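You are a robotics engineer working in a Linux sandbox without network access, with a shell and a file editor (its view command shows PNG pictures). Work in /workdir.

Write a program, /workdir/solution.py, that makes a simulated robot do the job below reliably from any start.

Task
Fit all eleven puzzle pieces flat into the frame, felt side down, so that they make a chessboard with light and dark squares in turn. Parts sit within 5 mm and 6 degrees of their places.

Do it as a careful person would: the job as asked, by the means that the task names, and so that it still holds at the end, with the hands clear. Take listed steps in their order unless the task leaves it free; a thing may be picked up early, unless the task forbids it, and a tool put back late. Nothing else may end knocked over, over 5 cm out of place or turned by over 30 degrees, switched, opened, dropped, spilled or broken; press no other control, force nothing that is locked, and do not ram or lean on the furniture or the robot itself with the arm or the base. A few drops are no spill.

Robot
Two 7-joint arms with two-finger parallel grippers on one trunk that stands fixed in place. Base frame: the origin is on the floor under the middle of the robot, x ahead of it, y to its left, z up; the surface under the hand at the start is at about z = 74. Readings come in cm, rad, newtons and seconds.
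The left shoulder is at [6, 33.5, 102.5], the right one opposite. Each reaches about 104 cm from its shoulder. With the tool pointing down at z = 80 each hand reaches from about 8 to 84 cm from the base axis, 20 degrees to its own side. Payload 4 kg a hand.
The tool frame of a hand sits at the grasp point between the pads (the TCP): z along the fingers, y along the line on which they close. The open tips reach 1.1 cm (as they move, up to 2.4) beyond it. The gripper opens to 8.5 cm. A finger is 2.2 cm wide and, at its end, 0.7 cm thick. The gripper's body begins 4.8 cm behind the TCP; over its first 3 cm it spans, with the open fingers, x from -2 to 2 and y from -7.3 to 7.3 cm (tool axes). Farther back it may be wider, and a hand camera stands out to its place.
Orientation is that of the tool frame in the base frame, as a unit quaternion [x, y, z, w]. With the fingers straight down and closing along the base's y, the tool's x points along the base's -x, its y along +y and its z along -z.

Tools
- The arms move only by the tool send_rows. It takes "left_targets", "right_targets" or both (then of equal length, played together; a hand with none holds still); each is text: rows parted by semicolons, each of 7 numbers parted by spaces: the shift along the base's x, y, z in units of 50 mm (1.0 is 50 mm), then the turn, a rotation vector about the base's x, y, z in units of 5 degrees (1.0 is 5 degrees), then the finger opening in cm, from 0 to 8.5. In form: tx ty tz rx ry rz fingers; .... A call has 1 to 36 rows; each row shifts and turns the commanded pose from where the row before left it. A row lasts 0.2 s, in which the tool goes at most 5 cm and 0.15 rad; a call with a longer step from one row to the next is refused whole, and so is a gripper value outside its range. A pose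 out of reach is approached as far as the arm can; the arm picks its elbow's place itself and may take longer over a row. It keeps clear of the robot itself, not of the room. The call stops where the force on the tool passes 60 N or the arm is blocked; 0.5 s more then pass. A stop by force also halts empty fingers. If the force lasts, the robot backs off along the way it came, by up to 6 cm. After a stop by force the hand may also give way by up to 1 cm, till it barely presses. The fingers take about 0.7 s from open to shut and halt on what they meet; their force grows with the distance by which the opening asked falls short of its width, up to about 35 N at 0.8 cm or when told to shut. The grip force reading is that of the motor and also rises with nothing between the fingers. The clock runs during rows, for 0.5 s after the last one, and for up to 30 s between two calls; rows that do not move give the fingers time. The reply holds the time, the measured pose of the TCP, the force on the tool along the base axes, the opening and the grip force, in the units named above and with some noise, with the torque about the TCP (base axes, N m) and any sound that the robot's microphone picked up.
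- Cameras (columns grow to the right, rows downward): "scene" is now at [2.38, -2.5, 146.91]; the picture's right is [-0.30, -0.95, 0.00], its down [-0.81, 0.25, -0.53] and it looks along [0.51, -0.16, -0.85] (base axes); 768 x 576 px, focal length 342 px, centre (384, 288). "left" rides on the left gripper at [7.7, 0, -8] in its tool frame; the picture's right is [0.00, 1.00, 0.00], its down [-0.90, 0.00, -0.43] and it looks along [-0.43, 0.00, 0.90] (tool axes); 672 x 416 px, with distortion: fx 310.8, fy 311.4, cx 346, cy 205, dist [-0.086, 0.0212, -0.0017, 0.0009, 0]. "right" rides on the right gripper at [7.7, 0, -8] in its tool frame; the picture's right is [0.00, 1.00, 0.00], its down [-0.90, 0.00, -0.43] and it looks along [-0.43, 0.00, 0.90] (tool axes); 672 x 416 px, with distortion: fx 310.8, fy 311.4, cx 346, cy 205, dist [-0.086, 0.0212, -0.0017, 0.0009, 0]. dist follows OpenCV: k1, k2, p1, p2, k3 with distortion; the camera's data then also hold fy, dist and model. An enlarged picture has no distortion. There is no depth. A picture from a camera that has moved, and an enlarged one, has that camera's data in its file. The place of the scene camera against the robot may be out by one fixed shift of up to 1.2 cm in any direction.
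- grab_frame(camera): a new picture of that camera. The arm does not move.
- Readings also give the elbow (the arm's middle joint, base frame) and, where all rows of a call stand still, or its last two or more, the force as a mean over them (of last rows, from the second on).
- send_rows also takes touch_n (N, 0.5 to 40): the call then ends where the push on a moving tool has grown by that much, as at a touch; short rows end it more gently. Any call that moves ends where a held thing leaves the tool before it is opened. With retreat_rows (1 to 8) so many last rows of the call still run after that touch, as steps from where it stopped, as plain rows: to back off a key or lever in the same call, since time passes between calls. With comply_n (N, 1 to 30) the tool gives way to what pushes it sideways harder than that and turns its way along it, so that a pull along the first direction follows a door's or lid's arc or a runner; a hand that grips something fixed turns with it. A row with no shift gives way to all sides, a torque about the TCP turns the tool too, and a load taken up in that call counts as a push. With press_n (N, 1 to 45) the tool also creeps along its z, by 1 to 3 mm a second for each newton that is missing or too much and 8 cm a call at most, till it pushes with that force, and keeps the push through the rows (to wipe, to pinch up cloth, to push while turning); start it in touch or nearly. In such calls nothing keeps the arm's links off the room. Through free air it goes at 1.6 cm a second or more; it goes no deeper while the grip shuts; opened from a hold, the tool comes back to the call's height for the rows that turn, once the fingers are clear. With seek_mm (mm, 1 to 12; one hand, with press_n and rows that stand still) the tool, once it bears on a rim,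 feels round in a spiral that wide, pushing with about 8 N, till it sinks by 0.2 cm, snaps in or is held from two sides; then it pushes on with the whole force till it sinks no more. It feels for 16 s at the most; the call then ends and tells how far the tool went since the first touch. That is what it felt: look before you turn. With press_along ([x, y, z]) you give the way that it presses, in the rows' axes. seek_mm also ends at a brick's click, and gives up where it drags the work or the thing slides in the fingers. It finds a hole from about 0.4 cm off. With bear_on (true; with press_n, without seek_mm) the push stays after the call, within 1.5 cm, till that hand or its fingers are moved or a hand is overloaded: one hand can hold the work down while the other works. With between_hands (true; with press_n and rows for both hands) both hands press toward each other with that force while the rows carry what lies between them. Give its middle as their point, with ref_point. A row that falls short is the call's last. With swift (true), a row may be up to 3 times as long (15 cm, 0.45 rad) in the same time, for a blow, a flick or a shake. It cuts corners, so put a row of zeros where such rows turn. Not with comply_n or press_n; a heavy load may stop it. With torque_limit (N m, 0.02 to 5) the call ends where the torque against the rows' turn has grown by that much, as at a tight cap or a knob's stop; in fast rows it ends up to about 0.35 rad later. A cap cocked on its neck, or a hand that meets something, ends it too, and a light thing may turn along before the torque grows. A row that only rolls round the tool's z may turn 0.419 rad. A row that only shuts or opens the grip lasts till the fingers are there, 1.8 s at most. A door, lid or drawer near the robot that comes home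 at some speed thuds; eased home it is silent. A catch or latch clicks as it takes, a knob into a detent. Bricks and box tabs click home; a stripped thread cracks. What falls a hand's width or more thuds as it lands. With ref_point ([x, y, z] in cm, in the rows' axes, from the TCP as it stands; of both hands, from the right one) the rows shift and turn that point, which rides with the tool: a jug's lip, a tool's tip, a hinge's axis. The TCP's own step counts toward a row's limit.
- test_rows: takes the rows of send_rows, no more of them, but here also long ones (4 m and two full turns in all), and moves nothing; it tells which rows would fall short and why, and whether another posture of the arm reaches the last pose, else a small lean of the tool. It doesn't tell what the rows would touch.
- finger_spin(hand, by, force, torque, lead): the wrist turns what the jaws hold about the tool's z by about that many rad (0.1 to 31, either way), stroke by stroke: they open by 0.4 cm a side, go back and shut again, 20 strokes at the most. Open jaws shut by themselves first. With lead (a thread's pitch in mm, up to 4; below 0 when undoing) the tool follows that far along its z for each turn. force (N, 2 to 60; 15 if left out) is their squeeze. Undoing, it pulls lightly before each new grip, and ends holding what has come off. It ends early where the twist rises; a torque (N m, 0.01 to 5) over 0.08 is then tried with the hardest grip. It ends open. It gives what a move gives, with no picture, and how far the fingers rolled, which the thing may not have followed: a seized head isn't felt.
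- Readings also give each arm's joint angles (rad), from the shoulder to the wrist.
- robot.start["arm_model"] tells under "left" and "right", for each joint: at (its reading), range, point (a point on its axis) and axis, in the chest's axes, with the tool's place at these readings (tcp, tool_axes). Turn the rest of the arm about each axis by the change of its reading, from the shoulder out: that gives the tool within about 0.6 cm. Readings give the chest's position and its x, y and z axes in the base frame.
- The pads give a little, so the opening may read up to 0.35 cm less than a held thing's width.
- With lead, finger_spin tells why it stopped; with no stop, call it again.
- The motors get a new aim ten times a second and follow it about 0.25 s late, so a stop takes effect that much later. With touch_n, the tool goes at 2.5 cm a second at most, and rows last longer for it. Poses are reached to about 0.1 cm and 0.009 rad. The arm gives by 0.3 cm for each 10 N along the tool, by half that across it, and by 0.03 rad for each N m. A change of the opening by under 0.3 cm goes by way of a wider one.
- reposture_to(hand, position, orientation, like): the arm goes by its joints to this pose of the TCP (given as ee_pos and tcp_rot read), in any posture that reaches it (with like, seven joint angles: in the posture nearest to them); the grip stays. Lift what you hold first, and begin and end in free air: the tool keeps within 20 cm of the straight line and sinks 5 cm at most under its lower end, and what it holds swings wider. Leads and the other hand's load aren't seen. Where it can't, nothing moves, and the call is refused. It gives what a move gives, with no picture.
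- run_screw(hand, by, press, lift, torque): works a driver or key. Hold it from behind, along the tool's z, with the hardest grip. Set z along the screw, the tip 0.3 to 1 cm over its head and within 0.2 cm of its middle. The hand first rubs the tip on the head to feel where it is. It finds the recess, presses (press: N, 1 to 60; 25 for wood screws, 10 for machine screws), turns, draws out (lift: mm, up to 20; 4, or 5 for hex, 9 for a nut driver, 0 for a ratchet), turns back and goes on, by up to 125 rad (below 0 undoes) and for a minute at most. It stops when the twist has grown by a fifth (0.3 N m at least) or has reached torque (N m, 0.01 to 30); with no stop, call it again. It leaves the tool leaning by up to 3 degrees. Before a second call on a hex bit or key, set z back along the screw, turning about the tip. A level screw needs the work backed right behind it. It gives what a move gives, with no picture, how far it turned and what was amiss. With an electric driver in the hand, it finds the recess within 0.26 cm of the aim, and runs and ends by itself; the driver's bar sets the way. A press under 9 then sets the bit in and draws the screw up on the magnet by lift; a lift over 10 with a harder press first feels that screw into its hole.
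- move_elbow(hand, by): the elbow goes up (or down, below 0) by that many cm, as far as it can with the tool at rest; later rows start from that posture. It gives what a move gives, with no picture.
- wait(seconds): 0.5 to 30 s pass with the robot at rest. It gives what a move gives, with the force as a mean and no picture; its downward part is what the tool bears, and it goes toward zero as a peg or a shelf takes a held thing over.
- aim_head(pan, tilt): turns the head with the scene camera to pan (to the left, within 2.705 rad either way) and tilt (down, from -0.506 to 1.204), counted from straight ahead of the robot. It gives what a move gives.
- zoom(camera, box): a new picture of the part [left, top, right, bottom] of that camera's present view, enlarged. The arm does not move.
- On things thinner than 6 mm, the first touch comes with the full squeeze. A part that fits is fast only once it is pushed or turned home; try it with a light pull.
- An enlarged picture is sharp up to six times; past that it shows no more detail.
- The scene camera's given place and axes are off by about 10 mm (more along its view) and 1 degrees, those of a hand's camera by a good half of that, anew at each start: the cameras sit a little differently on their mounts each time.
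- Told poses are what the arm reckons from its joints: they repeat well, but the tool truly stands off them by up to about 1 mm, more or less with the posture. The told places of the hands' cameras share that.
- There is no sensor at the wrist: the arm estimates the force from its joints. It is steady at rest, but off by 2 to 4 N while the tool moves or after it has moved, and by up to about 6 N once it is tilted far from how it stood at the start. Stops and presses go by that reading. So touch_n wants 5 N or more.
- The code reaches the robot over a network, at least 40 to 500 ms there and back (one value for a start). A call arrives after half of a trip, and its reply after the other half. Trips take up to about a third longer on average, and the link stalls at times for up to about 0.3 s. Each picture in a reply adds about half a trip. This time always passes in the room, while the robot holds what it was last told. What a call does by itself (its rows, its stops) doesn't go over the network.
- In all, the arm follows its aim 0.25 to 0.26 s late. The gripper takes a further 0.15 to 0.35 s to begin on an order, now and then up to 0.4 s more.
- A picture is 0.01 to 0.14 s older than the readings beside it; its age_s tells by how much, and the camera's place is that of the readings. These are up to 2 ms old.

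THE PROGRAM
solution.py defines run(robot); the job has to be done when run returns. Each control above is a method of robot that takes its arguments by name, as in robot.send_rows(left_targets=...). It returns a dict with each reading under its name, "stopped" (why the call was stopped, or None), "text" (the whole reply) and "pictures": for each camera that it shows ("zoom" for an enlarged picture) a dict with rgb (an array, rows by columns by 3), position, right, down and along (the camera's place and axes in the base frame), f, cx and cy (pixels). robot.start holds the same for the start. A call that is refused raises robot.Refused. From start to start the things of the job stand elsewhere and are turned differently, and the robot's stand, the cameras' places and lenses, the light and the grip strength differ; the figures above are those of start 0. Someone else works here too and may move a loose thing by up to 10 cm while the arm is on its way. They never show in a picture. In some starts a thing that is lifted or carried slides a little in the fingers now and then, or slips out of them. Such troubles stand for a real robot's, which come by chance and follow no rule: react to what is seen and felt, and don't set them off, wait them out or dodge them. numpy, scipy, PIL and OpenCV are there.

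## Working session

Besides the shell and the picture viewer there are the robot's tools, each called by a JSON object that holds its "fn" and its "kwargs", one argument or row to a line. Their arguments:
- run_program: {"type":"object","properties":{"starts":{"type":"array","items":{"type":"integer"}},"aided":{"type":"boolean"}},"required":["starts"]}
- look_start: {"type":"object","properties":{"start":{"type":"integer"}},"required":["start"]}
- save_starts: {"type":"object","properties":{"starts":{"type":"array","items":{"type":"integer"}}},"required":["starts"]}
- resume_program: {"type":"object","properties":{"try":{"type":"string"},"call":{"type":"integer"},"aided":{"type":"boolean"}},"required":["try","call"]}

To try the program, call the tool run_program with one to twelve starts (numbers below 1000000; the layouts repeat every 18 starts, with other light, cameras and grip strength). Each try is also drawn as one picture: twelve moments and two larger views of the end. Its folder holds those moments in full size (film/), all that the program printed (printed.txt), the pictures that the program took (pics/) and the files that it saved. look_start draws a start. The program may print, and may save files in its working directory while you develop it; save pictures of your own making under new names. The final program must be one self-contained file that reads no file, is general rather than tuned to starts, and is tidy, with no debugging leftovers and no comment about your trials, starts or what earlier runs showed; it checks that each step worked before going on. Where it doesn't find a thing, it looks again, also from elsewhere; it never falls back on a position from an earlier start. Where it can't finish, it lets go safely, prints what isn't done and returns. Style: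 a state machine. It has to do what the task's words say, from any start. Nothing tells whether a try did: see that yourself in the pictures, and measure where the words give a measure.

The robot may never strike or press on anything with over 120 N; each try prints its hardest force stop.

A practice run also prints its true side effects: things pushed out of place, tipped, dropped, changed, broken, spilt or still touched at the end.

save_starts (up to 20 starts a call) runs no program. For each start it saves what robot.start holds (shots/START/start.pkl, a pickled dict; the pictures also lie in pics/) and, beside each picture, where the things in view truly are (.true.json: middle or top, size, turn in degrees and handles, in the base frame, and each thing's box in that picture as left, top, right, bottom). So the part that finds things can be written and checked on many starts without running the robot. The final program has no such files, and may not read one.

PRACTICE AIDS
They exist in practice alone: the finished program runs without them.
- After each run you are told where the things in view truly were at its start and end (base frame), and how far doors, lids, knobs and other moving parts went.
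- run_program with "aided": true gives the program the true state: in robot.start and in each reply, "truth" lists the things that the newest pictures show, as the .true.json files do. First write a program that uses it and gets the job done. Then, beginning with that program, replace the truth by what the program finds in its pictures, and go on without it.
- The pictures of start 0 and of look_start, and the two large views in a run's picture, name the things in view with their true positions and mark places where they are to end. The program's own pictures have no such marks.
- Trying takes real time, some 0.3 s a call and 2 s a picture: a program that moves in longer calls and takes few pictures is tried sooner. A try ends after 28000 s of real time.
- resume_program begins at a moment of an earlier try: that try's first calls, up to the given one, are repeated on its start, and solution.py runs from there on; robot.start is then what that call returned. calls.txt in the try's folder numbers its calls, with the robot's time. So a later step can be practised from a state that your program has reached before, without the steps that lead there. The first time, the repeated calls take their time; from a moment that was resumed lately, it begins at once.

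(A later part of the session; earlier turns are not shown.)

```bash
cd /workdir; cat src/f_job.py
```

```text
# ----------------------------------------------------------------------------- state machine

State = Enum("State", "START SURVEY CALIBRATE FIND_FRAME PLAN APPROACH GRASP CARRY ALIGN INSERT RELEASE SET_DOWN "
                      "VERIFY NUDGE SLIPPED SEARCH SWEEP INSPECT DONE")

HEAD_AIMS = ((-0.15, 0.98), (0.1, 0.9), (-0.45, 0.9))
ENTRY_TRIES = ((0, 0, 6), (0, 0, 10), (0.07, 0.07, 12), (-0.07, -0.07, 12), (0.07, -0.07, 12), (-0.07, 0.07, 12))
SLIDES = ((0, 0), (0.6, 0), (0.2, 12), (0.2, -12), (0.3, 25), (0.3, -25))      # drop and turn of a piece in the fingers
TOO_TIGHT = -0.08                   # a gap this far below nothing will not take a piece
LIMITS = {State.SURVEY: 14, State.CALIBRATE: 8, State.FIND_FRAME: 10, State.PLAN: 120, State.SEARCH: 25,
          State.CARRY: 60, State.NUDGE: 30, State.INSPECT: 20}


class GiveUp(Exception):
    """The job cannot be finished."""


class Job:
    """Each state is a method that does one step, checks it and names the next state."""

    def __init__(self, robot):
        self.robot = robot
        self.arms = [Arm(robot, "left"), Arm(robot, "right")]
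        self.world = World()
        self.planner = Planner(self.world, self.arms)
        self.visits = Counter()
        self.head_mount, self.anchors, self.surveyed = np.eye(4), [], None
        self.ready = False              # the cameras are calibrated and the board's turn is chosen
        self.move = self.arm = self.index = None
        self.held = None                # the pose of the held piece in the tool frame
        self.gripped = None             # the same, as of the grip or of the last slide
        self.board = None               # the frame's pose as the working hand last saw it
        self.last_seen = None           # the pose of the piece in work, while the world does not list it
        self.entries = 0
        self.swept, self.stuck, self.nudges = set(), set(), Counter()

    def run(self):
        state = State.START
        try:
            while state is not State.DONE:
                self.visits[state] += 1
                if self.visits[state] > LIMITS.get(state, np.inf):
                    raise GiveUp(f"too many tries at {state.name}")
                state = getattr(self, state.name.lower())()
            print("All eleven pieces lie in the frame.")
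        except (GiveUp, self.robot.Refused) as reason:
            left = [PATTERNS[index] for index in range(len(PATTERNS)) if index not in self.world.seated]
            print(f"Not finished ({reason}). Pieces not in the frame: {', '.join(left) or 'none, but not confirmed'}.")
        with suppress(self.robot.Refused, GiveUp):
            self.let_go()
            for arm in self.arms:
                self.park(arm)

    # Moving about.

    def go(self, arm, goal, points, step=4.0, without=None):
        """Take a hand to a pose over everything on the table."""
        path = self.planner.route(arm, arm.tool, goal, points, without)
        if path is None or not arm.reaches([*path, goal]):
            return False
        legs = [path[:1], path[1:], [goal]] if path[-1, 2, 3] > goal[2, 3] + 0.3 else [[*path[1:-1], goal]]
        return all(arm.follow(leg, step) for leg in legs)

    def park(self, arm):
        if mismatch(arm.tool, arm.rest)[0] < 2:
            return
        if not self.go(arm, arm.rest, hand_points(arm.opening)):
            arm.lift(max(self.world.table + 22 - arm.tool[2, 3], 0))
            arm.straighten()

    def travel(self, arm, goal, opening=WIDE_OPEN):
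        """Take an empty hand to a pose, with the other one out of the way."""
        for other in self.arms:
            if other is not arm:
                self.park(other)
        self.arm, arm.opening = arm, opening
        if self.go(arm, goal, hand_points(opening, arm.width)):
            return True
        self.park(arm)
        arm.straighten()
        return self.go(arm, goal, hand_points(opening))

    def look_down_on(self, point, distance, avoid=None):
        """A hand camera's view of a point, or None."""
        arm, tool = self.planner.best_view(point, distance, avoid)
        return arm.look() if self.travel(arm, tool) else None

    def load(self):
        """The points of the working hand and of the piece in it, in the tool frame."""
        return np.concatenate([hand_points(self.move.grip.width), place(self.held, self.world.shapes[self.index].corners)])

    def tool_for(self, pose):
        """The tool pose that brings the held piece to a pose."""
        return pose @ np.linalg.inv(self.held)

    def goal(self):
        """Where the piece in work is carried to."""
        end = self.world.frame @ self.world.puzzle.slots[self.index] if self.move.spot is None else self.move.spot
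        return flattened(end, self.world.table + CARRY)

    def see_held(self, view):
        """Measure how the piece sits in the fingers: as it was gripped, unless a slide explains the picture better."""
        tool, grip = self.arm.tool, self.move.grip
        pads = flattened(grip.tool @ flat_pose(0, 0, tip_reach(grip.width) - 0.5), -0.4)
        edges = moved_edges(np.linalg.inv(pads), self.world.shapes[self.index].light_edges)
        steady = fit_pose(view, tool @ self.gripped @ pads, edges, GRIPPED, (0.3, 0.15, 0.1))
        slid = max((fit_pose(view, tool @ self.held @ pads @ twist([0, 0, -drop, 0, turn * DEG, 0]), edges, SLIDING,
                             (0.5, 0.3, 0.15, 0.1)) for drop, turn in SLIDES),
                   key=lambda fit: fit.support * len(fit.marks.points))
        fit = slid if slid.support > steady.support + 0.08 else steady
        if fit.support < 0.6 or len(fit.marks.points) < 15:
            return False
        self.held = between(tool, fit.pose @ np.linalg.inv(pads))
        if fit is slid:
            self.gripped = self.held
        return True

    def let_go(self):
        """Lower what the hand holds until it rests on something, and open the fingers."""
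        if self.held is None:
            return
        arm = self.arm
        if arm.squeezes():
            lowest = place(arm.tool, self.load())[:, 2].min()
            arm.feel(raised(arm.tool, self.world.table - 0.3 - lowest), step=0.25)
        self.open_and_rise()

    def open_and_rise(self):
        arm = self.arm
        self.last_seen, self.held = arm.tool @ self.held, None
        arm.set_fingers(self.move.grip.width + RELEASE_BY)
        arm.lift(HOVER)

    def trouble(self):
        """The state that follows a step which failed with a piece in the hand."""
        if not self.arm.holds(self.move.grip):
            return State.SLIPPED
        self.planner.note_failure(self.move)
        if self.move.spot is not None:
            self.let_go()
            return State.SEARCH
        spot = self.planner.nearest_spot(self.move, self.arm.tool @ self.held)
        self.move = self.move._replace(spot=spot)
        return State.CARRY

    # Getting to know the table and the cameras.

    def start(self):
        for arm in self.arms:
            arm.straighten()
        return State.SURVEY

    def survey(self):
        """Find the frame, the loose pieces and the clutter with the head camera."""
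        world = self.world
        for arm in self.arms:
            self.park(arm)
        for pan, tilt in HEAD_AIMS:
            self.robot.aim_head(pan=pan, tilt=tilt)
            overview = View(self.robot.grab_frame(camera="scene")["pictures"]["scene"], self.head_mount)
            known = world.frame
            if not world.find_frame(overview, MAP_MIDDLE, 45):
                continue
            if self.anchors and mismatch(known, world.frame)[0] < 1.0 and mismatch(known, world.frame)[1] < 3 * DEG:
                world.frame = known
            spots = [spot for spot in light_spots(overview, world.table + THICK) if not world.over_frame(spot)]
            world.sort_pieces(self.close_ups(overview, spots))
            world.map_clutter(overview)
            if self.ready or not world.missing():
                break
        if world.frame is None or not (world.loose or self.ready):
            raise GiveUp("the frame and its pieces are not to be seen")
        if not self.anchors:
            self.surveyed = overview, world.frame, dict(world.loose)
            return State.CALIBRATE
        if not self.ready:
            self.planner.choose_turn()
            self.ready = True
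        return State.PLAN

    def close_ups(self, overview, spots):
        """Each spot with an enlarged picture that shows it whole."""
        views, sightings = [], []
        for spot in spots:
            area = spot + np.array(list(product((-5, 5), (-5, 5), (0,))))
            view = next((view for view in views if view.sees(area).all()), None)
            if view is None:
                picture = self.robot.zoom(camera="scene", box=box_round(overview, area, 4, 0.3))["pictures"]["zoom"]
                view = View(picture, self.head_mount)
                views.append(view)
            sightings.append((spot, view))
        return sightings

    def calibrate(self):
        """Look at one piece from several sides and touch it, for a camera's mount and the table's height."""
        world = self.world
        arm = next(arm for arm in self.arms if not arm.calibrated)
        index, tools = self.planner.calibration_views(arm)
        sightings, pose = [], world.loose[index]
        for tool in tools:
            view = arm.look() if self.travel(arm, tool) else None
            fit = view and world.find_on_table(view, index, pose[:3, 3], 6.0, LEVEL, np.arange(-4, 4.1))
            if fit:
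                sightings.append((view, fit))
            elif not sightings:
                break
        if len(sightings) >= 4:
            _, pose, disagreement = solve_mount(sightings, world.table)
            top = self.touch(arm, pose, world.shapes[index]) if disagreement < 4 else None
            if top is not None:
                arm.mount, world.loose[index], _ = solve_mount(sightings, top - THICK)
                world.table = np.mean([top - THICK] + [world.table for other in self.arms if other.calibrated])
                arm.calibrated = True
                self.anchors.append((self.surveyed[2][index], world.loose[index]))
        self.planner.tried_for_calibration.add(index)
        return State.FIND_FRAME if all(arm.calibrated for arm in self.arms) else State.CALIBRATE

    def touch(self, arm, pose, shape):
        """The height of a piece's top, felt with the closed fingertips."""
        point = place(pose, shape.tops)[np.linalg.norm(shape.cells - shape.cells.mean(0), axis=1).argmin()]
        tool = make_pose(tool_axes(yaw_of(arm.tool), 0), point + tip_reach(0) * UP)
        if not self.travel(arm, raised(tool, HOVER), 0.0) or not arm.move(raised(tool, 1.5)):
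            return None
        arm.feel(raised(tool, -1.3), step=0.1)
        top = arm.tool[2, 3] - tip_reach(0) if arm.stopped else None
        arm.lift(HOVER)
        return top

    def find_frame(self):
        """Measure the frame with a hand camera, and correct the head camera by what the hands have measured."""
        world, tool = self.world, None
        for _ in range(3):
            view = self.look_down_on(world.frame[:3, 3], 27, tool)
            if view and world.find_frame(view, world.frame[:3, 3], 13) and world.see_board(view) is not None:
                self.anchors.append((self.surveyed[1], world.frame))
                break
            tool = self.arm.tool
        self.head_mount = solve_head_mount(self.surveyed[0], self.anchors)
        return State.SURVEY

    # Moving one piece.

    def plan(self):
        world = self.world
        for index in world.missing():
            if (index, bool(world.loose)) not in self.swept:       # once at first, and once when all else is done
                self.index = index
                return State.SWEEP
        if world.missing() and not world.loose:
            raise GiveUp("a piece is nowhere to be found")
        strays = [index for index, pose in world.loose.items() if not world.on_table(pose)]
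        if not world.loose or world.in_doubt and not strays:
            return State.INSPECT
        for index in strays:
            if world.nearly_home(index) and self.nudges[index] < 2:
                self.index = index
                return State.NUDGE
        for group in filter(None, (strays, list(world.loose))):
            if self.choose_move(group):
                return self.make_room()
            self.index = min(group, key=self.nudges.__getitem__)
            if self.nudges[self.index] < 6:
                return State.NUDGE
        raise GiveUp("no grip serves for the pieces that are left")

    def choose_move(self, among):
        """Take up the best move for which there is a way to carry the piece."""
        for _ in range(30):
            self.move = next(self.planner.moves(among, self.index), None)
            if self.move is None:
                break
            self.index = self.move.index
            if self.carrying_way(self.world.loose[self.index]) is not None:
                return True
            self.planner.note_failure(self.move)
        return False

    def make_room(self):
        """Have a seated piece drawn back first if it stands in the way of the next one."""
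        world = self.world
        _, gap = world.puzzle.best_pose(self.index, world.seated, alone=True)
        if world.seated and gap < (PLAY / 2 if self.index in self.stuck else TOO_TIGHT):
            intruder = world.puzzle.intruder(self.index, world.seated)
            if self.nudges[intruder] < 3:
                self.index = intruder
                return State.NUDGE
        return State.APPROACH

    def carrying_way(self, pose):
        index, arm, _, grip, _ = self.move
        points = np.concatenate([hand_points(grip.width), place(np.linalg.inv(grip.tool), self.world.shapes[index].corners)])
        lifted = raised(pose, max(self.world.table + CARRY - pose[2, 3], 0))
        return self.planner.route(arm, lifted @ grip.tool, self.goal() @ grip.tool, points, index)

    def approach(self):
        """Hover over the piece, see that it is still there, and try the whole way out."""
        world, (index, arm, _, grip, _) = self.world, self.move
        expected = world.loose[index]
        if not self.travel(arm, raised(expected @ grip.tool, HOVER)):
            self.planner.note_failure(self.move)
            return State.PLAN
        view = arm.look()
        if world.on_table(expected):
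            fit = world.find_on_table(view, index, expected[:3, 3], 3.0)
        else:
            fit = world.see_piece(view, index, expected, ANY_WAY)
        if not fit:
            self.planner.note_failure(self.move)
            self.last_seen = world.loose.pop(index)
            return State.SEARCH
        world.loose[index] = fit.pose
        shift, turn = mismatch(expected, fit.pose)
        if shift > 1.0 or turn > 7 * DEG:
            return State.PLAN
        way = self.carrying_way(fit.pose)
        if way is None or not arm.reaches([fit.pose @ grip.tool, *way, raised(self.goal(), SEAT - CARRY) @ grip.tool]):
            self.planner.note_failure(self.move)
            return State.PLAN
        return State.GRASP

    def grasp(self):
        world, (index, arm, _, grip, _) = self.world, self.move
        tool = world.loose[index] @ grip.tool
        above = raised(tool, grip.depth + 0.4)
        arm.set_fingers(grip.width + OPEN_BY)
        down = arm.move(above) and arm.settle(above) and arm.feel(tool, step=0.2)
        self.held = self.gripped = np.linalg.inv(grip.tool)
        self.entries = 0
        pose = world.loose.pop(index)
        if down:
            arm.set_fingers(grip.width - 1.3)
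        if not down or not arm.holds(grip):
            self.planner.note_failure(self.move)
            arm.set_fingers(grip.width + OPEN_BY)
            arm.lift(HOVER)
            self.held, self.last_seen = None, pose
            return State.SEARCH
        arm.lift(max(world.table + CARRY - pose[2, 3], 1.0))
        return State.CARRY if arm.holds(grip) else State.SLIPPED

    def carry(self):
        arrived = self.go(self.arm, self.tool_for(self.goal()), self.load(), 2.5, self.index)
        if not arrived or not self.arm.holds(self.move.grip):
            return self.trouble()
        return State.ALIGN if self.move.spot is None else State.SET_DOWN

    def see_both(self):
        """Measure the held piece and the board in one picture; gives the piece's pose in the frame."""
        view = self.arm.look()
        if not self.see_held(view):
            return None
        piece = self.arm.tool @ self.held
        board = self.world.see_board(view, [(piece, self.world.shapes[self.index].boxes)])
        if board is None:
            return None
        self.board = board
        return between(board, piece)

    def align(self):
        """Bring the piece just over its place, level and with the widest gaps."""
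        world, arm = self.world, self.arm
        corners = world.shapes[self.index].corners
        for _ in range(5):
            pose = self.see_both()
            if pose is None:
                return self.refind_frame()
            entry, gap = world.puzzle.best_pose(self.index, world.seated, alone=True)
            if self.entries >= (2 if gap < TOO_TIGHT else len(ENTRY_TRIES)):
                self.stuck.add(self.index)
                break
            entry = flat_pose(*ENTRY_TRIES[self.entries][:2], THICK + 0.35) @ entry
            error = np.linalg.norm((place(entry, corners) - place(pose, corners))[:, :2], axis=1).max()
            if not arm.settle(self.tool_for(self.board @ entry)) or not arm.holds(self.move.grip):
                return self.trouble()
            if error < 0.2:
                return State.INSERT
        return self.trouble()

    def refind_frame(self):
        """Look for the frame from higher up, with the piece in the hand."""
        world, arm = self.world, self.arm
        known = world.frame
        if arm.holds(self.move.grip) and arm.lift(10) and arm.holds(self.move.grip):
            solids = [(arm.tool @ self.held, world.shapes[self.index].boxes)]
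            if world.find_frame(arm.look(), known[:3, 3], 13, solids) and mismatch(known, world.frame)[0] > 0.3:
                return State.CARRY
        return self.trouble()

    def insert(self):
        """Lower the piece between its neighbours as far as the fingers allow, and slide it home."""
        world, arm, drop = self.world, self.arm, self.planner.drop(self.move)
        start = arm.tool
        height = between(self.board, arm.tool @ self.held)[2, 3] - SEAT
        arm.feel(raised(start, max(drop, 0.15) - height), ENTRY_TRIES[self.entries][2])
        if not arm.holds(self.move.grip):
            return State.SLIPPED
        pose = self.see_both()
        if pose is None or world.rise(self.index, pose) > max(drop, 0.15) + 0.3:
            self.entries += 1
            arm.move(raised(start, 0.5), 1.0)
            return State.ALIGN if arm.holds(self.move.grip) else State.SLIPPED
        home = self.board @ world.puzzle.best_pose(self.index, world.seated)[0]
        if arm.feel(self.tool_for(raised(home, max(drop, 0.15))), step=0.1) and not drop:
            arm.feel(self.tool_for(raised(home, -0.05)), step=0.08)
        return State.RELEASE

    def release(self):
        self.open_and_rise()
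        return State.VERIFY

    def set_down(self):
        """Put the piece level on a free spot of the table."""
        arm = self.arm
        self.see_held(arm.look())
        arm.move(self.tool_for(raised(self.move.spot, THICK + 0.4)))
        self.let_go()
        if abs(self.last_seen[2, 3] - self.move.spot[2, 3]) > 0.4:
            return State.SEARCH
        self.world.loose[self.index] = flattened(self.last_seen, self.world.table + THICK)
        return State.PLAN

    def verify(self):
        """See that the piece lies flat in its place."""
        world, index = self.world, self.index
        view = self.arm.look()
        board = world.see_board(view, [(self.last_seen, world.shapes[index].boxes)])
        if board is None:
            return State.SEARCH
        guess = between(board, self.last_seen)
        fit = (world.see_piece(view, index, board @ flattened(guess, SEAT), RESTING)
               or world.see_piece(view, index, self.last_seen, ANY_WAY))
        if not fit:
            return State.SEARCH
        world.file(index, between(board, fit.pose))
        print(f"{len(world.seated)} of {len(PATTERNS)} pieces lie in their places.")
        return State.PLAN

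    # Putting things right.

    def nudge(self):
        """Bear down on a piece with both fingertips and draw it along, home or out of a tight spot."""
        world, index = self.world, self.index
        self.nudges[index] += 1
        pose = world.poses()[index]
        goal = self.planner.nudged(index, pose)
        arm, tool, opening = self.planner.best_touch(index, pose)
        if not self.travel(arm, raised(tool, HOVER), opening):
            return State.PLAN
        self.last_seen = pose
        if arm.move(raised(tool, 0.6)) and not arm.feel(raised(tool, -1.0)):
            arm.follow([goal @ between(pose, arm.tool)], 0.1, press_n=10, press_along=[0, 0, -1])
            self.last_seen = goal
        arm.lift(HOVER)
        world.forget(index)
        return State.VERIFY

    def slipped(self):
        print(f"Piece {PATTERNS[self.index]} slipped in the fingers or out of them.")
        self.let_go()
        return State.SEARCH

    def seek(self, point, radius, avoid=None):
        """Look down on a point for the piece in work."""
        world = self.world
        view = self.look_down_on(point, 23, avoid)
        if view is None:
            return False
        if world.over_frame(point, 8):
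            world.see_board(view)
        pose = world.find_anyhow(view, self.index, point, radius)
        if pose is not None:
            world.file(self.index, between(world.frame, pose))
        return pose is not None

    def search(self):
        """Look round where the piece was last seen, from two sides, and then all over the table."""
        point = np.r_[self.last_seen[:2, 3], self.world.table + THICK]
        if self.seek(point, 12) or self.seek(point, 12, self.arm.tool):
            return State.PLAN
        return State.SURVEY

    def sweep(self):
        """Go over the frame and the table with the hand cameras for a piece that the head camera does not show."""
        world = self.world
        grid = square_grid(MAP_MIDDLE, world.table + THICK, 2, 22).reshape(-1, 3)
        points = sorted(grid[map_values(world.table_top, grid)], key=lambda point: np.linalg.norm(point - world.frame[:3, 3]))
        if not any(self.seek(point, 13) for point in [world.frame[:3, 3] + SEAT * UP, *points]):
            self.swept.add((self.index, bool(world.loose)))
        return State.PLAN

    def inspect(self):
        """Measure the frame and every piece in it anew."""
        world, known = self.world, self.world.frame
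        view = self.look_down_on(known[:3, 3] + SEAT * UP, 21)
        if view is None:
            return State.SURVEY
        board = world.see_board(view)
        if board is None:
            if not world.find_frame(view, known[:3, 3], 13):
                return State.SURVEY
            if mismatch(known, world.frame)[0] > 0.5 or mismatch(known, world.frame)[1] > 3 * DEG:
                return State.INSPECT
            board = world.frame
        for index, pose in list(world.seated.items()):
            fit = world.see_piece(view, index, board @ pose, RESTING)
            world.forget(index)
            if fit:
                world.file(index, between(board, fit.pose))
        world.in_doubt = False
        return State.DONE if len(world.seated) == len(PATTERNS) else State.PLAN


def run(robot):
    Job(robot).run()
```

```bash
cd /workdir; cat src/a_geometry.py src/c_arm.py
```

```text
"""Fit the eleven pieces of a chessboard puzzle into their frame.

The head camera finds the frame and the pieces. The hand cameras are calibrated on a piece and
then measure each piece before the grip, in the fingers, and against the frame and its neighbours.
A planner picks the turn of the board, the order, the arm and the grip, and sets a piece down for
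a new grip where no single grip serves. A state machine runs the job and checks every step.

Lengths are in cm, angles in rad, and a pose is a 4 x 4 matrix.
"""
from collections import Counter, namedtuple
from contextlib import suppress
from enum import Enum
from itertools import permutations, product

import cv2
import numpy as np
from scipy.ndimage import distance_transform_edt, gaussian_filter1d
from scipy.optimize import least_squares, linear_sum_assignment
from scipy.spatial.transform import Rotation, Slerp

DEG = np.pi / 180
UP = np.array([0.0, 0.0, 1.0])
SIDES = ((1, 0), (0, 1), (-1, 0), (0, -1))

# The puzzle: each piece from above, row by row, with its light and dark squares.
PATTERNS = ("L./DL/LD/D.", ".DL/.LD/LD.", ".L.L/LDLD", ".D/DL/.D/.L", "LD/DL/L./D.", "LD/DL/.D",
            ".D./DLD/.DL", ".DL/DLD/..L", "LDL/DL./L..", ".D./DL./LDL", "LDLD/DL..")
CELL, THICK, BEVEL = 2.0, 1.8, 0.05
PLAY = 0.1                          # gap between neighbours in the finished board
FRAME_OUT, FRAME_IN = 9.65, 8.05    # half widths of the frame
RIM, FLOOR = 1.6, 0.8               # heights over the table
SEAT = FLOOR + THICK                # top of a piece that lies in the frame

# The robot.
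TABLE_Z = 74.0                      # rough height of the table; the arms feel for the true one
UPPER_ARM, FOREARM, WRIST = 42.07, 31.44, 30.95
CAMERA_AT, CAMERA_ALONG = np.array([7.7, 0.0, -8.0]), np.array([-0.43, 0.0, 0.90])
WIDE_OPEN = 8.5
PAD = 1.1                           # half width of a finger

# Kinds of edge that the cameras measure.
BETWEEN, LIGHT_SIDE, DARK_SIDE, RIM_SIDE = range(4)


# ------------------------------------------------------------------------------------ poses

def make_pose(rotation, position):
    pose = np.zeros(np.shape(rotation)[:-2] + (4, 4))
    pose[..., :3, :3], pose[..., :3, 3], pose[..., 3, 3] = rotation, position, 1.0
    return pose


def flat_pose(x, y, z, yaw=0.0):
    return make_pose(Rotation.from_rotvec(yaw * UP).as_matrix(), (x, y, z))


def twist(values):
    """The pose for a shift and a rotation vector."""
    return make_pose(Rotation.from_rotvec(values[3:]).as_matrix(), values[:3])


def untwist(pose):
    return np.r_[pose[:3, 3], Rotation.from_matrix(pose[:3, :3]).as_rotvec()]


def between(first, second):
    """The second pose as seen from the first."""
    return np.linalg.inv(first) @ second


def place(pose, points):
    """Points given in a pose's frame, in the outer frame; takes a stack of poses too."""
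    return points @ np.swapaxes(pose[..., :3, :3], -1, -2) + pose[..., None, :3, 3]


def raised(pose, height):
    pose = pose.copy()
    pose[..., 2, 3] += height
    return pose


def yaw_of(pose):
    return np.arctan2(pose[..., 1, 0], pose[..., 0, 0])


def slope_of(pose):
    return np.arccos(np.clip(pose[..., 2, 2], -1, 1))


def flattened(pose, z):
    return flat_pose(pose[0, 3], pose[1, 3], z, yaw_of(pose))


def wrap(angle, period=2 * np.pi):
    return (angle + period / 2) % period - period / 2


def unit(vectors):
    return vectors / np.maximum(np.linalg.norm(vectors, axis=-1, keepdims=True), 1e-9)


def ramp(values, low, high):
    return np.clip((values - low) / (high - low), 0, 1)


def mismatch(first, second):
    """Distance and angle between two poses."""
    step = untwist(between(first, second))
    return np.linalg.norm(step[:3]), np.linalg.norm(step[3:])


def tool_axes(yaw, lean):
    """Fingers down and the camera toward yaw; a lean swings the fingertips to the camera's side."""
    ahead = np.array([np.cos(yaw), np.sin(yaw), 0.0])
    x = np.cos(lean) * ahead + np.sin(lean) * UP
    z = np.sin(lean) * ahead - np.cos(lean) * UP
    return np.column_stack([x, np.cross(z, x), z])


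# --------------------------------------------------------------------------------- the hand

def tip_reach(opening):
    """How far the fingertips stand beyond the TCP."""
    return np.interp(opening, (0, 2, 3, 4, 5, 6, 7, 8.5), (2.40, 2.44, 2.38, 2.27, 2.11, 1.90, 1.63, 1.12))


def finger_points(opening):
    """Points all over both fingers, in the tool frame."""
    levels = ((0, PAD, 0.7), (0.5, PAD, 0.8), (1, PAD, 0.9), (2, PAD, 1.4), (3.5, 1.4, 2.4))
    return np.array([(x * half, side * (opening / 2 + y * thick), tip_reach(opening) - back)
                     for (back, half, thick), side, x, y
                     in product(levels, (-1, 1), (-1, -0.5, 0, 0.5, 1), (0, 0.5, 1))])


def body_points():
    """Points on the gripper's linkage, body and camera, in the tool frame."""
    linkage = product((-2, 2), (-5.5, -3, 0, 3, 5.5), (-3.0,))
    body = product((-2, 2), (-7.3, -4, 0, 4, 7.3), (-4.8,))
    barrel = product((-4.5, 0, 4.5), (-4.5, 0, 4.5), (-9.0, -15.0))
    camera = product((5.3, 10.5), (-2.5, 2.5), (-7.0, -12.0))
    return np.array([*linkage, *body, *barrel, *camera])


def hand_points(*openings):
    return np.concatenate([body_points(), *map(finger_points, openings)])


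def hand_boxes(tool, opening):
    """The fingers and the body as boxes that can hide things from the hand's camera."""
    tip, half = tip_reach(opening), opening / 2
    boxes = [((-2.0, -7.3, -12.0), (2.0, 7.3, -4.8))]
    for wide, out, low, high in ((PAD, 1.2, tip - 2, tip), (1.4, 2.6, tip - 4.5, tip - 2), (2.0, 4.0, -4.8, tip - 4.5)):
        boxes += [((-wide, half, low), (wide, half + out, high)), ((-wide, -half - out, low), (wide, -half, high))]
    return tool, np.array(boxes)


def hidden(points, eye, solids, margin=0.2):
    """Which points lie behind one of the solids, each a pose with its boxes."""
    result = np.zeros(len(points), bool)
    for pose, boxes in solids:
        inverse = np.linalg.inv(pose)
        start, end = place(inverse, points)[:, None], place(inverse, eye[None])
        way = np.where(abs(end - start) < 1e-9, 1e-9, end - start)
        low, high = (boxes[:, 0] - margin - start) / way, (boxes[:, 1] + margin - start) / way
        enter, leave = np.minimum(low, high).max(2), np.maximum(low, high).min(2)
        result |= ((enter < leave) & (leave > 0) & (enter < 1)).any(1)
    return result


# ------------------------------------------------------------------------------- the puzzle

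Grip = namedtuple("Grip", "tool width lean depth cost")


class Shape:
    """One piece. Its frame lies in the middle of its top, z up."""

    def __init__(self, pattern):
        squares = [(x, -y, mark == "L") for y, row in enumerate(pattern.split("/"))
                   for x, mark in enumerate(row) if mark != "."]
        grid = np.array(squares)[:, :2]
        self.cells = CELL * (grid - (grid.min(0) + grid.max(0)) / 2)
        self.light = np.array([light for _, _, light in squares])
        self.tops = np.c_[self.cells, np.zeros(len(grid))]
        self.boxes = np.stack([self.tops - (CELL / 2, CELL / 2, THICK), self.tops + (CELL / 2, CELL / 2, 0)], 1)
        self.corners = np.array([(x + dx, y + dy, z) for (x, y), dx, dy, z
                                 in product(self.cells, (-1, 1), (-1, 1), (0, -THICK))])
        self.edges = self._edges({(x, y) for x, y, _ in squares}, squares)
        self.light_edges = self.edges[self.edges[:, 6] != DARK_SIDE]
        self.grips = self._grips()
        self.tools = np.array([grip.tool for grip in self.grips])

    def _edges(self, taken, squares):
        """Rows of point, outward normal and kind along the edges of the top."""
        rows = []
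        for (x, y, light), middle in zip(squares, self.cells):
            for nx, ny in SIDES:
                inner = (x + nx, y + ny) in taken
                if inner and not light:
                    continue
                kind = BETWEEN if inner else LIGHT_SIDE if light else DARK_SIDE
                out = {BETWEEN: 0.993, LIGHT_SIDE: 0.969, DARK_SIDE: 0.945}[kind]    # where the bevels show the edge
                rows += [(middle[0] + nx * out - ny * s, middle[1] + ny * out + nx * s, -BEVEL, nx, ny, 0, kind)
                         for s in np.linspace(-0.6, 0.6, 5)]
        return np.array(rows)

    def _grips(self):
        """All tool poses in which both pads meet flat, opposite sides of the piece."""
        grips = []
        pad = np.array(list(product(np.linspace(-PAD, PAD, 23), np.arange(0.05, 3, 0.1))))
        for yaw, lean, depth in product(np.arange(4) * 90 * DEG, np.array([-18, 0, 10, 18, 25, 31, 37]) * DEG,
                                        (0.78, 1.35)):
            axes = tool_axes(yaw, lean)
            ahead = np.array([np.cos(yaw), np.sin(yaw), 0.0])
            along, across = self.tops @ ahead, self.tops @ axes[:, 1]
            tip_z = PAD * abs(np.sin(lean)) - depth
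            points = pad[:, :1] * axes[:, 0] - pad[:, 1:] * axes[:, 2] + tip_z * UP
            patch = points[points[:, 2] < 0] @ ahead
            for at in np.arange(-4, 4.01, 0.25):
                near = (along + 1.25 > at + patch.min()) & (along - 1.25 < at + patch.max())
                if not near.any():
                    continue
                low, high = across[near].min(), across[near].max()
                width = high - low + CELL - PLAY
                on_cell = abs(at + patch[:, None] - along) <= CELL / 2 + 1e-6
                both = (on_cell & (abs(across - low) < 0.1)).any(1) & (on_cell & (abs(across - high) < 0.1)).any(1)
                if width > 6 or both.mean() < 0.7 or np.ptp(patch[both]) < 1.2:
                    continue
                lever = abs(at + patch[both].mean() - along.mean())
                cost = (1.5 * (1 - both.mean()) + 0.35 * lever + 0.1 * lever ** 2 + 0.7 * (depth < 1)
                        + abs(lean) / (25 * DEG) + 0.6 * (lean < 0) + 0.3 * (width > 5) + 0.2 * (width < 3))
                tip = at * ahead + (low + high) / 2 * axes[:, 1] + tip_z * UP
                grips.append(Grip(make_pose(axes, tip - tip_reach(width) * axes[:, 2]), width, lean, depth, cost))
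        return sorted(grips, key=lambda grip: grip.cost)


def frame_edges():
    """Rows of point, outward normal and kind round the frame, whose own frame lies on the table."""
    return np.array([(nx * FRAME_OUT - ny * s, ny * FRAME_OUT + nx * s, RIM, nx, ny, 0, RIM_SIDE)
                     for (nx, ny), s in product(SIDES, np.linspace(-9.2, 9.2, 47))])


def moved_edges(pose, edges):
    return np.c_[place(pose, edges[:, :3]), edges[:, 3:6] @ pose[:3, :3].T, edges[:, 6]]


def square_of(points):
    """Column and row of the board's squares under points given in the frame's own frame."""
    return np.floor(points[..., :2] / CELL + 4).astype(int)


def solve_puzzle(shapes):
    """The pose of every piece in the frame, such that the colours alternate."""
    options = [[] for _ in range(64)]
    for index, shape in enumerate(shapes):
        for turn, column, row in product(range(4), range(8), range(8)):
            pose = flat_pose(0, 0, SEAT, turn * 90 * DEG)
            pose[:2, 3] = CELL * (np.array([column, row]) - 3.5) - place(pose, shape.tops)[0, :2]
            squares = square_of(place(pose, shape.tops))
            if squares.min() >= 0 and squares.max() < 8 and np.all(squares.sum(1) % 2 == shape.light):
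                bits = [int(bit) for bit in squares @ (1, 8)]
                options[min(bits)].append((index, sum(1 << bit for bit in bits), pose))

    def fill(covered, chosen):
        if len(chosen) == len(shapes):
            return [chosen[index] for index in range(len(shapes))]
        first_free = (~covered & (covered + 1)).bit_length() - 1
        for index, bits, pose in options[first_free]:
            if index not in chosen and not covered & bits:
                solution = fill(covered | bits, {**chosen, index: pose})
                if solution:
                    return solution
        return None

    return fill(0, {})


class Puzzle:
    """The pieces, their places in the frame, and the gaps that their true poses leave."""
    WALL = -1

    def __init__(self):
        self.shapes = [Shape(pattern) for pattern in PATTERNS]
        self.slots = solve_puzzle(self.shapes)
        self.owner = {}
        for index, (shape, slot) in enumerate(zip(self.shapes, self.slots)):
            self.owner.update({tuple(square): index for square in square_of(place(slot, shape.tops))})
        self.joints = []
        for (column, row), index in self.owner.items():
            for nx, ny in SIDES:
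                other = self.owner.get((column + nx, row + ny), self.WALL)
                if other < index:
                    middle = CELL * (np.array([column, row]) - 3.5) + (nx, ny)
                    self.joints += [(index, other, middle + (-ny * s, nx * s), (nx, ny)) for s in (-0.9, 0.9)]
        self.closing = np.zeros((len(self.joints), len(self.shapes), 3))
        for k, (index, other, point, (nx, ny)) in enumerate(self.joints):
            for piece, sign in ((index, 1), (other, -1)):
                if piece != self.WALL:
                    x, y = point - self.slots[piece][:2, 3]
                    self.closing[k, piece] = sign * np.array([nx, ny, x * ny - y * nx])

    def neighbours(self, index, side):
        """The pieces, or the wall, that a piece meets on one side."""
        return {self.owner.get((column + side[0], row + side[1]), self.WALL)
                for (column, row), owner in self.owner.items() if owner == index} - {index}

    def offset(self, index, pose):
        """Shift and turn of a pose in the frame from the piece's place."""
        slot = self.slots[index]
        return np.r_[pose[:2, 3] - slot[:2, 3], wrap(yaw_of(pose) - yaw_of(slot))]

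    def best_pose(self, index, seated, alone=False):
        """Where a piece leaves the widest gaps, and the narrowest of them.

        Alone, it keeps clear of all that lies in the frame. Else it may touch that, to leave room for the pieces to come.
        """
        free = [index] if alone else [k for k in range(len(self.shapes)) if k == index or k not in seated]
        lying = {self.WALL, index, *seated}
        rows = [k for k, (a, b, _, _) in enumerate(self.joints) if {a, b} <= lying | set(free) and {a, b} & set(free)]
        gaps = PLAY - sum((self.closing[rows, k] @ self.offset(k, pose) for k, pose in seated.items() if k != index),
                          np.zeros(len(rows)))
        closing = self.closing[rows][:, free].reshape(len(rows), 3 * len(free))
        may_touch = np.array([not alone and set(self.joints[k][:2]) <= lying for k in rows], bool)
        wanted, stiff = (2.3 if alone else 1.5) * PLAY, np.tile((1, 1, 6), len(free))

        def residuals(moves):
            left = gaps - closing @ moves
            return np.r_[np.where(may_touch, 4 * np.minimum(left, 0), np.maximum(wanted - left, 0) ** 2 / PLAY),
                         0.1 * stiff * moves]

        moves = least_squares(residuals, np.zeros(3 * len(free))).x if rows else np.zeros(3)
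        x, y, turn = moves.reshape(-1, 3)[free.index(index)]
        slot = self.slots[index]
        narrowest = (gaps - closing @ moves).min() if rows else wanted
        return flat_pose(slot[0, 3] + x, slot[1, 3] + y, SEAT, yaw_of(slot) + turn), narrowest

    def intruder(self, index, seated):
        """The seated piece that reaches farthest into a piece's place."""
        rows = [k for k, joint in enumerate(self.joints) if index in joint[:2]]
        return max(seated, key=lambda k: np.max(self.closing[rows, k] @ self.offset(k, seated[k])))


# ------------------------------------------------------------------------------------- arms

NO_WAY = 100.0                      # the cost of what cannot be done
ROWS_PER_CALL = 36


def glide(start, goal, turn=0.0, swing=0.0, count=25):
    """Poses from start to goal that go round the vertical by turn.

    With swing 0 the TCP goes straight, with swing 1 the wrist does.
    """
    shares = np.linspace(0, 1, count)[:, None]
    rest = Rotation.from_rotvec(-turn * UP) * Rotation.from_matrix(goal[:3, :3] @ start[:3, :3].T)
    turns = Rotation.from_rotvec(shares * turn * UP) * Rotation.from_rotvec(shares * rest.as_rotvec())
    axes, straight = turns.as_matrix() @ start[:3, :3], start + shares[..., None] * (goal - start)
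    return make_pose(axes, straight[:, :3, 3] + swing * WRIST * (axes[:, :, 2] - straight[:, :3, 2]) * (1, 1, 0))


def paced(path, step):
    """Poses along a path, at most a step and a like turn apart, and closer at both ends."""
    rotations, positions = Rotation.from_matrix(path[:, :3, :3]), path[:, :3, 3]
    efforts = np.maximum(np.linalg.norm(np.diff(positions, axis=0), axis=1) / step,
                         (rotations[1:] * rotations[:-1].inv()).magnitude() / min(step / 4, 0.13))
    marks = np.r_[0, np.cumsum(efforts + 1e-6)]
    speeds = np.r_[0.4, np.ones(int(marks[-1] + 0.2)), 0.4]
    at = np.minimum(np.r_[0, np.cumsum(speeds)] / speeds.sum() * marks[-1], marks[-1])
    return make_pose(Slerp(marks, rotations)(at).as_matrix(),
                     np.column_stack([np.interp(at, marks, values) for values in positions.T]))


def viewpoint(point, distance, yaw, lean):
    """The tool pose in which the hand's camera looks at a point."""
    axes = tool_axes(yaw, lean)
    return make_pose(axes, point - axes @ (CAMERA_AT + distance * CAMERA_ALONG))


class Arm:
    """One arm: what it reaches, how it moves and what its camera sees."""

    def __init__(self, robot, side):
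        self.robot, self.side = robot, side
        sign = 1 if side == "left" else -1
        self.shoulder = np.array(robot.start["chest position"]) + (6, 33.5 * sign, 0)
        self.rest = make_pose(tool_axes(26 * DEG * sign, 0), (40, 50 * sign, TABLE_Z + 34))
        self.mount, self.calibrated, self.opening = np.eye(4), False, WIDE_OPEN
        self.read(robot.start)

    def read(self, reply):
        self.tool = make_pose(Rotation.from_quat(reply[f"{self.side}_tcp_rot"]).as_matrix(), reply[f"{self.side}_ee_pos"])
        self.width, self.stopped = reply[f"{self.side}_grip_width"], reply["stopped"]

    def posture(self, tools):
        """The wrist's distance from the shoulder, its bend and its roll, with the elbow up."""
        way = tools[..., :3, 3] - WRIST * tools[..., :3, 2] - self.shoulder
        distance, ahead = np.linalg.norm(way, axis=-1), unit(way)
        cosine = np.clip((distance ** 2 + FOREARM ** 2 - UPPER_ARM ** 2) / (2 * distance * FOREARM), -1, 1)[..., None]
        forearm = cosine * ahead - np.sqrt(1 - cosine ** 2) * unit(UP - ahead * ahead[..., 2:])
        x, y, z = np.einsum("...i,...ij->j...", forearm, tools[..., :3, :3])
        return distance, np.arccos(np.clip(z, -1, 1)), np.arctan2(y, x)

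    def strain(self, tools):
        """How near the arm comes to its limits in each pose; NO_WAY and more beyond them."""
        distance, bend, roll = self.posture(tools)
        nearness = np.array([(distance - 66) / 6, (34 - distance) / 7, (bend - 1.7) / 0.2,
                             (0.75 - bend) / 0.35, (abs(roll) - 2.3) / 0.5])
        return np.sum(1.5 * np.clip(nearness, 0, 2) ** 2 + NO_WAY * (nearness > 1), axis=0)

    def rows(self, path):
        shifts = np.diff(path[:, :3, 3], axis=0) / 5
        turns = Rotation.from_matrix(path[1:, :3, :3] @ np.swapaxes(path[:-1, :3, :3], 1, 2)).as_rotvec() / (5 * DEG)
        return [" ".join(f"{value:.5f}" for value in (*shift, *turn, self.opening)) for shift, turn in zip(shifts, turns)]

    def reaches(self, path):
        """Whether the robot itself finds a path from the present pose in reach."""
        rows = ";".join(self.rows(np.array([self.tool, *path])))
        return "fall short" not in self.robot.test_rows(**{f"{self.side}_targets": rows})["text"]

    def send(self, rows, **options):
        for first in range(0, len(rows), ROWS_PER_CALL):
            text = ";".join(rows[first:first + ROWS_PER_CALL])
            self.read(self.robot.send_rows(**{f"{self.side}_targets": text}, **options))
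            if self.stopped:
                return False
        return True

    def follow(self, path, step=4.0, **options):
        """Go along the poses and come to rest; tells whether the whole way was made."""
        poses = paced(np.array([self.tool, *path]), step)
        done = self.send(self.rows(np.array([*poses, poses[-1]])), **options)
        return done and mismatch(self.tool, poses[-1])[0] < 0.6

    def move(self, goal, step=2.5):
        return self.follow([goal], step)

    def feel(self, goal, force=6.0, step=0.15):
        """Creep toward a pose; tells whether it was reached without a touch."""
        return self.follow([goal], step, touch_n=force)

    def settle(self, goal):
        """Go to a nearby pose as exactly as the arm can."""
        for _ in range(3):
            distance, angle = mismatch(self.tool, goal)
            if distance + 3 * angle < 0.035:
                break
            if not self.move(goal, 1.0):
                return False
        return True

    def lift(self, height):
        """Go straight up, and on where the way ends because a thing has left the fingers."""
        goal = raised(self.tool, height)
        return self.move(goal, 1.5) or "left the tool" in str(self.stopped) and self.move(goal, 1.5)

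    def set_fingers(self, opening):
        self.opening = float(np.clip(opening, 0, WIDE_OPEN))
        self.send(self.rows(np.array([self.tool] * 2)))

    def squeezes(self):
        return self.width > self.opening + 0.35

    def holds(self, grip):
        return self.squeezes() and abs(self.width + 0.1 - grip.width) < 0.5

    def straighten(self):
        """Go to the resting pose by the joints, with the elbow up."""
        self.read(self.robot.reposture_to(hand=self.side, position=self.rest[:3, 3].tolist(),
                                          orientation=Rotation.from_matrix(self.rest[:3, :3]).as_quat().tolist(),
                                          like=[-0.45, 0.25, 0.0, 1.5, 0.0, 1.4, 0.0]))

    def look(self):
        height, width = self.robot.start["pictures"][self.side]["rgb"].shape[:2]
        picture = self.robot.zoom(camera=self.side, box=[0, 0, width, height])["pictures"]["zoom"]
        # The edges of a held piece show right up to the pads.
        return View(picture, self.mount, [hand_boxes(self.tool, self.width + 0.6 * self.squeezes())])
```

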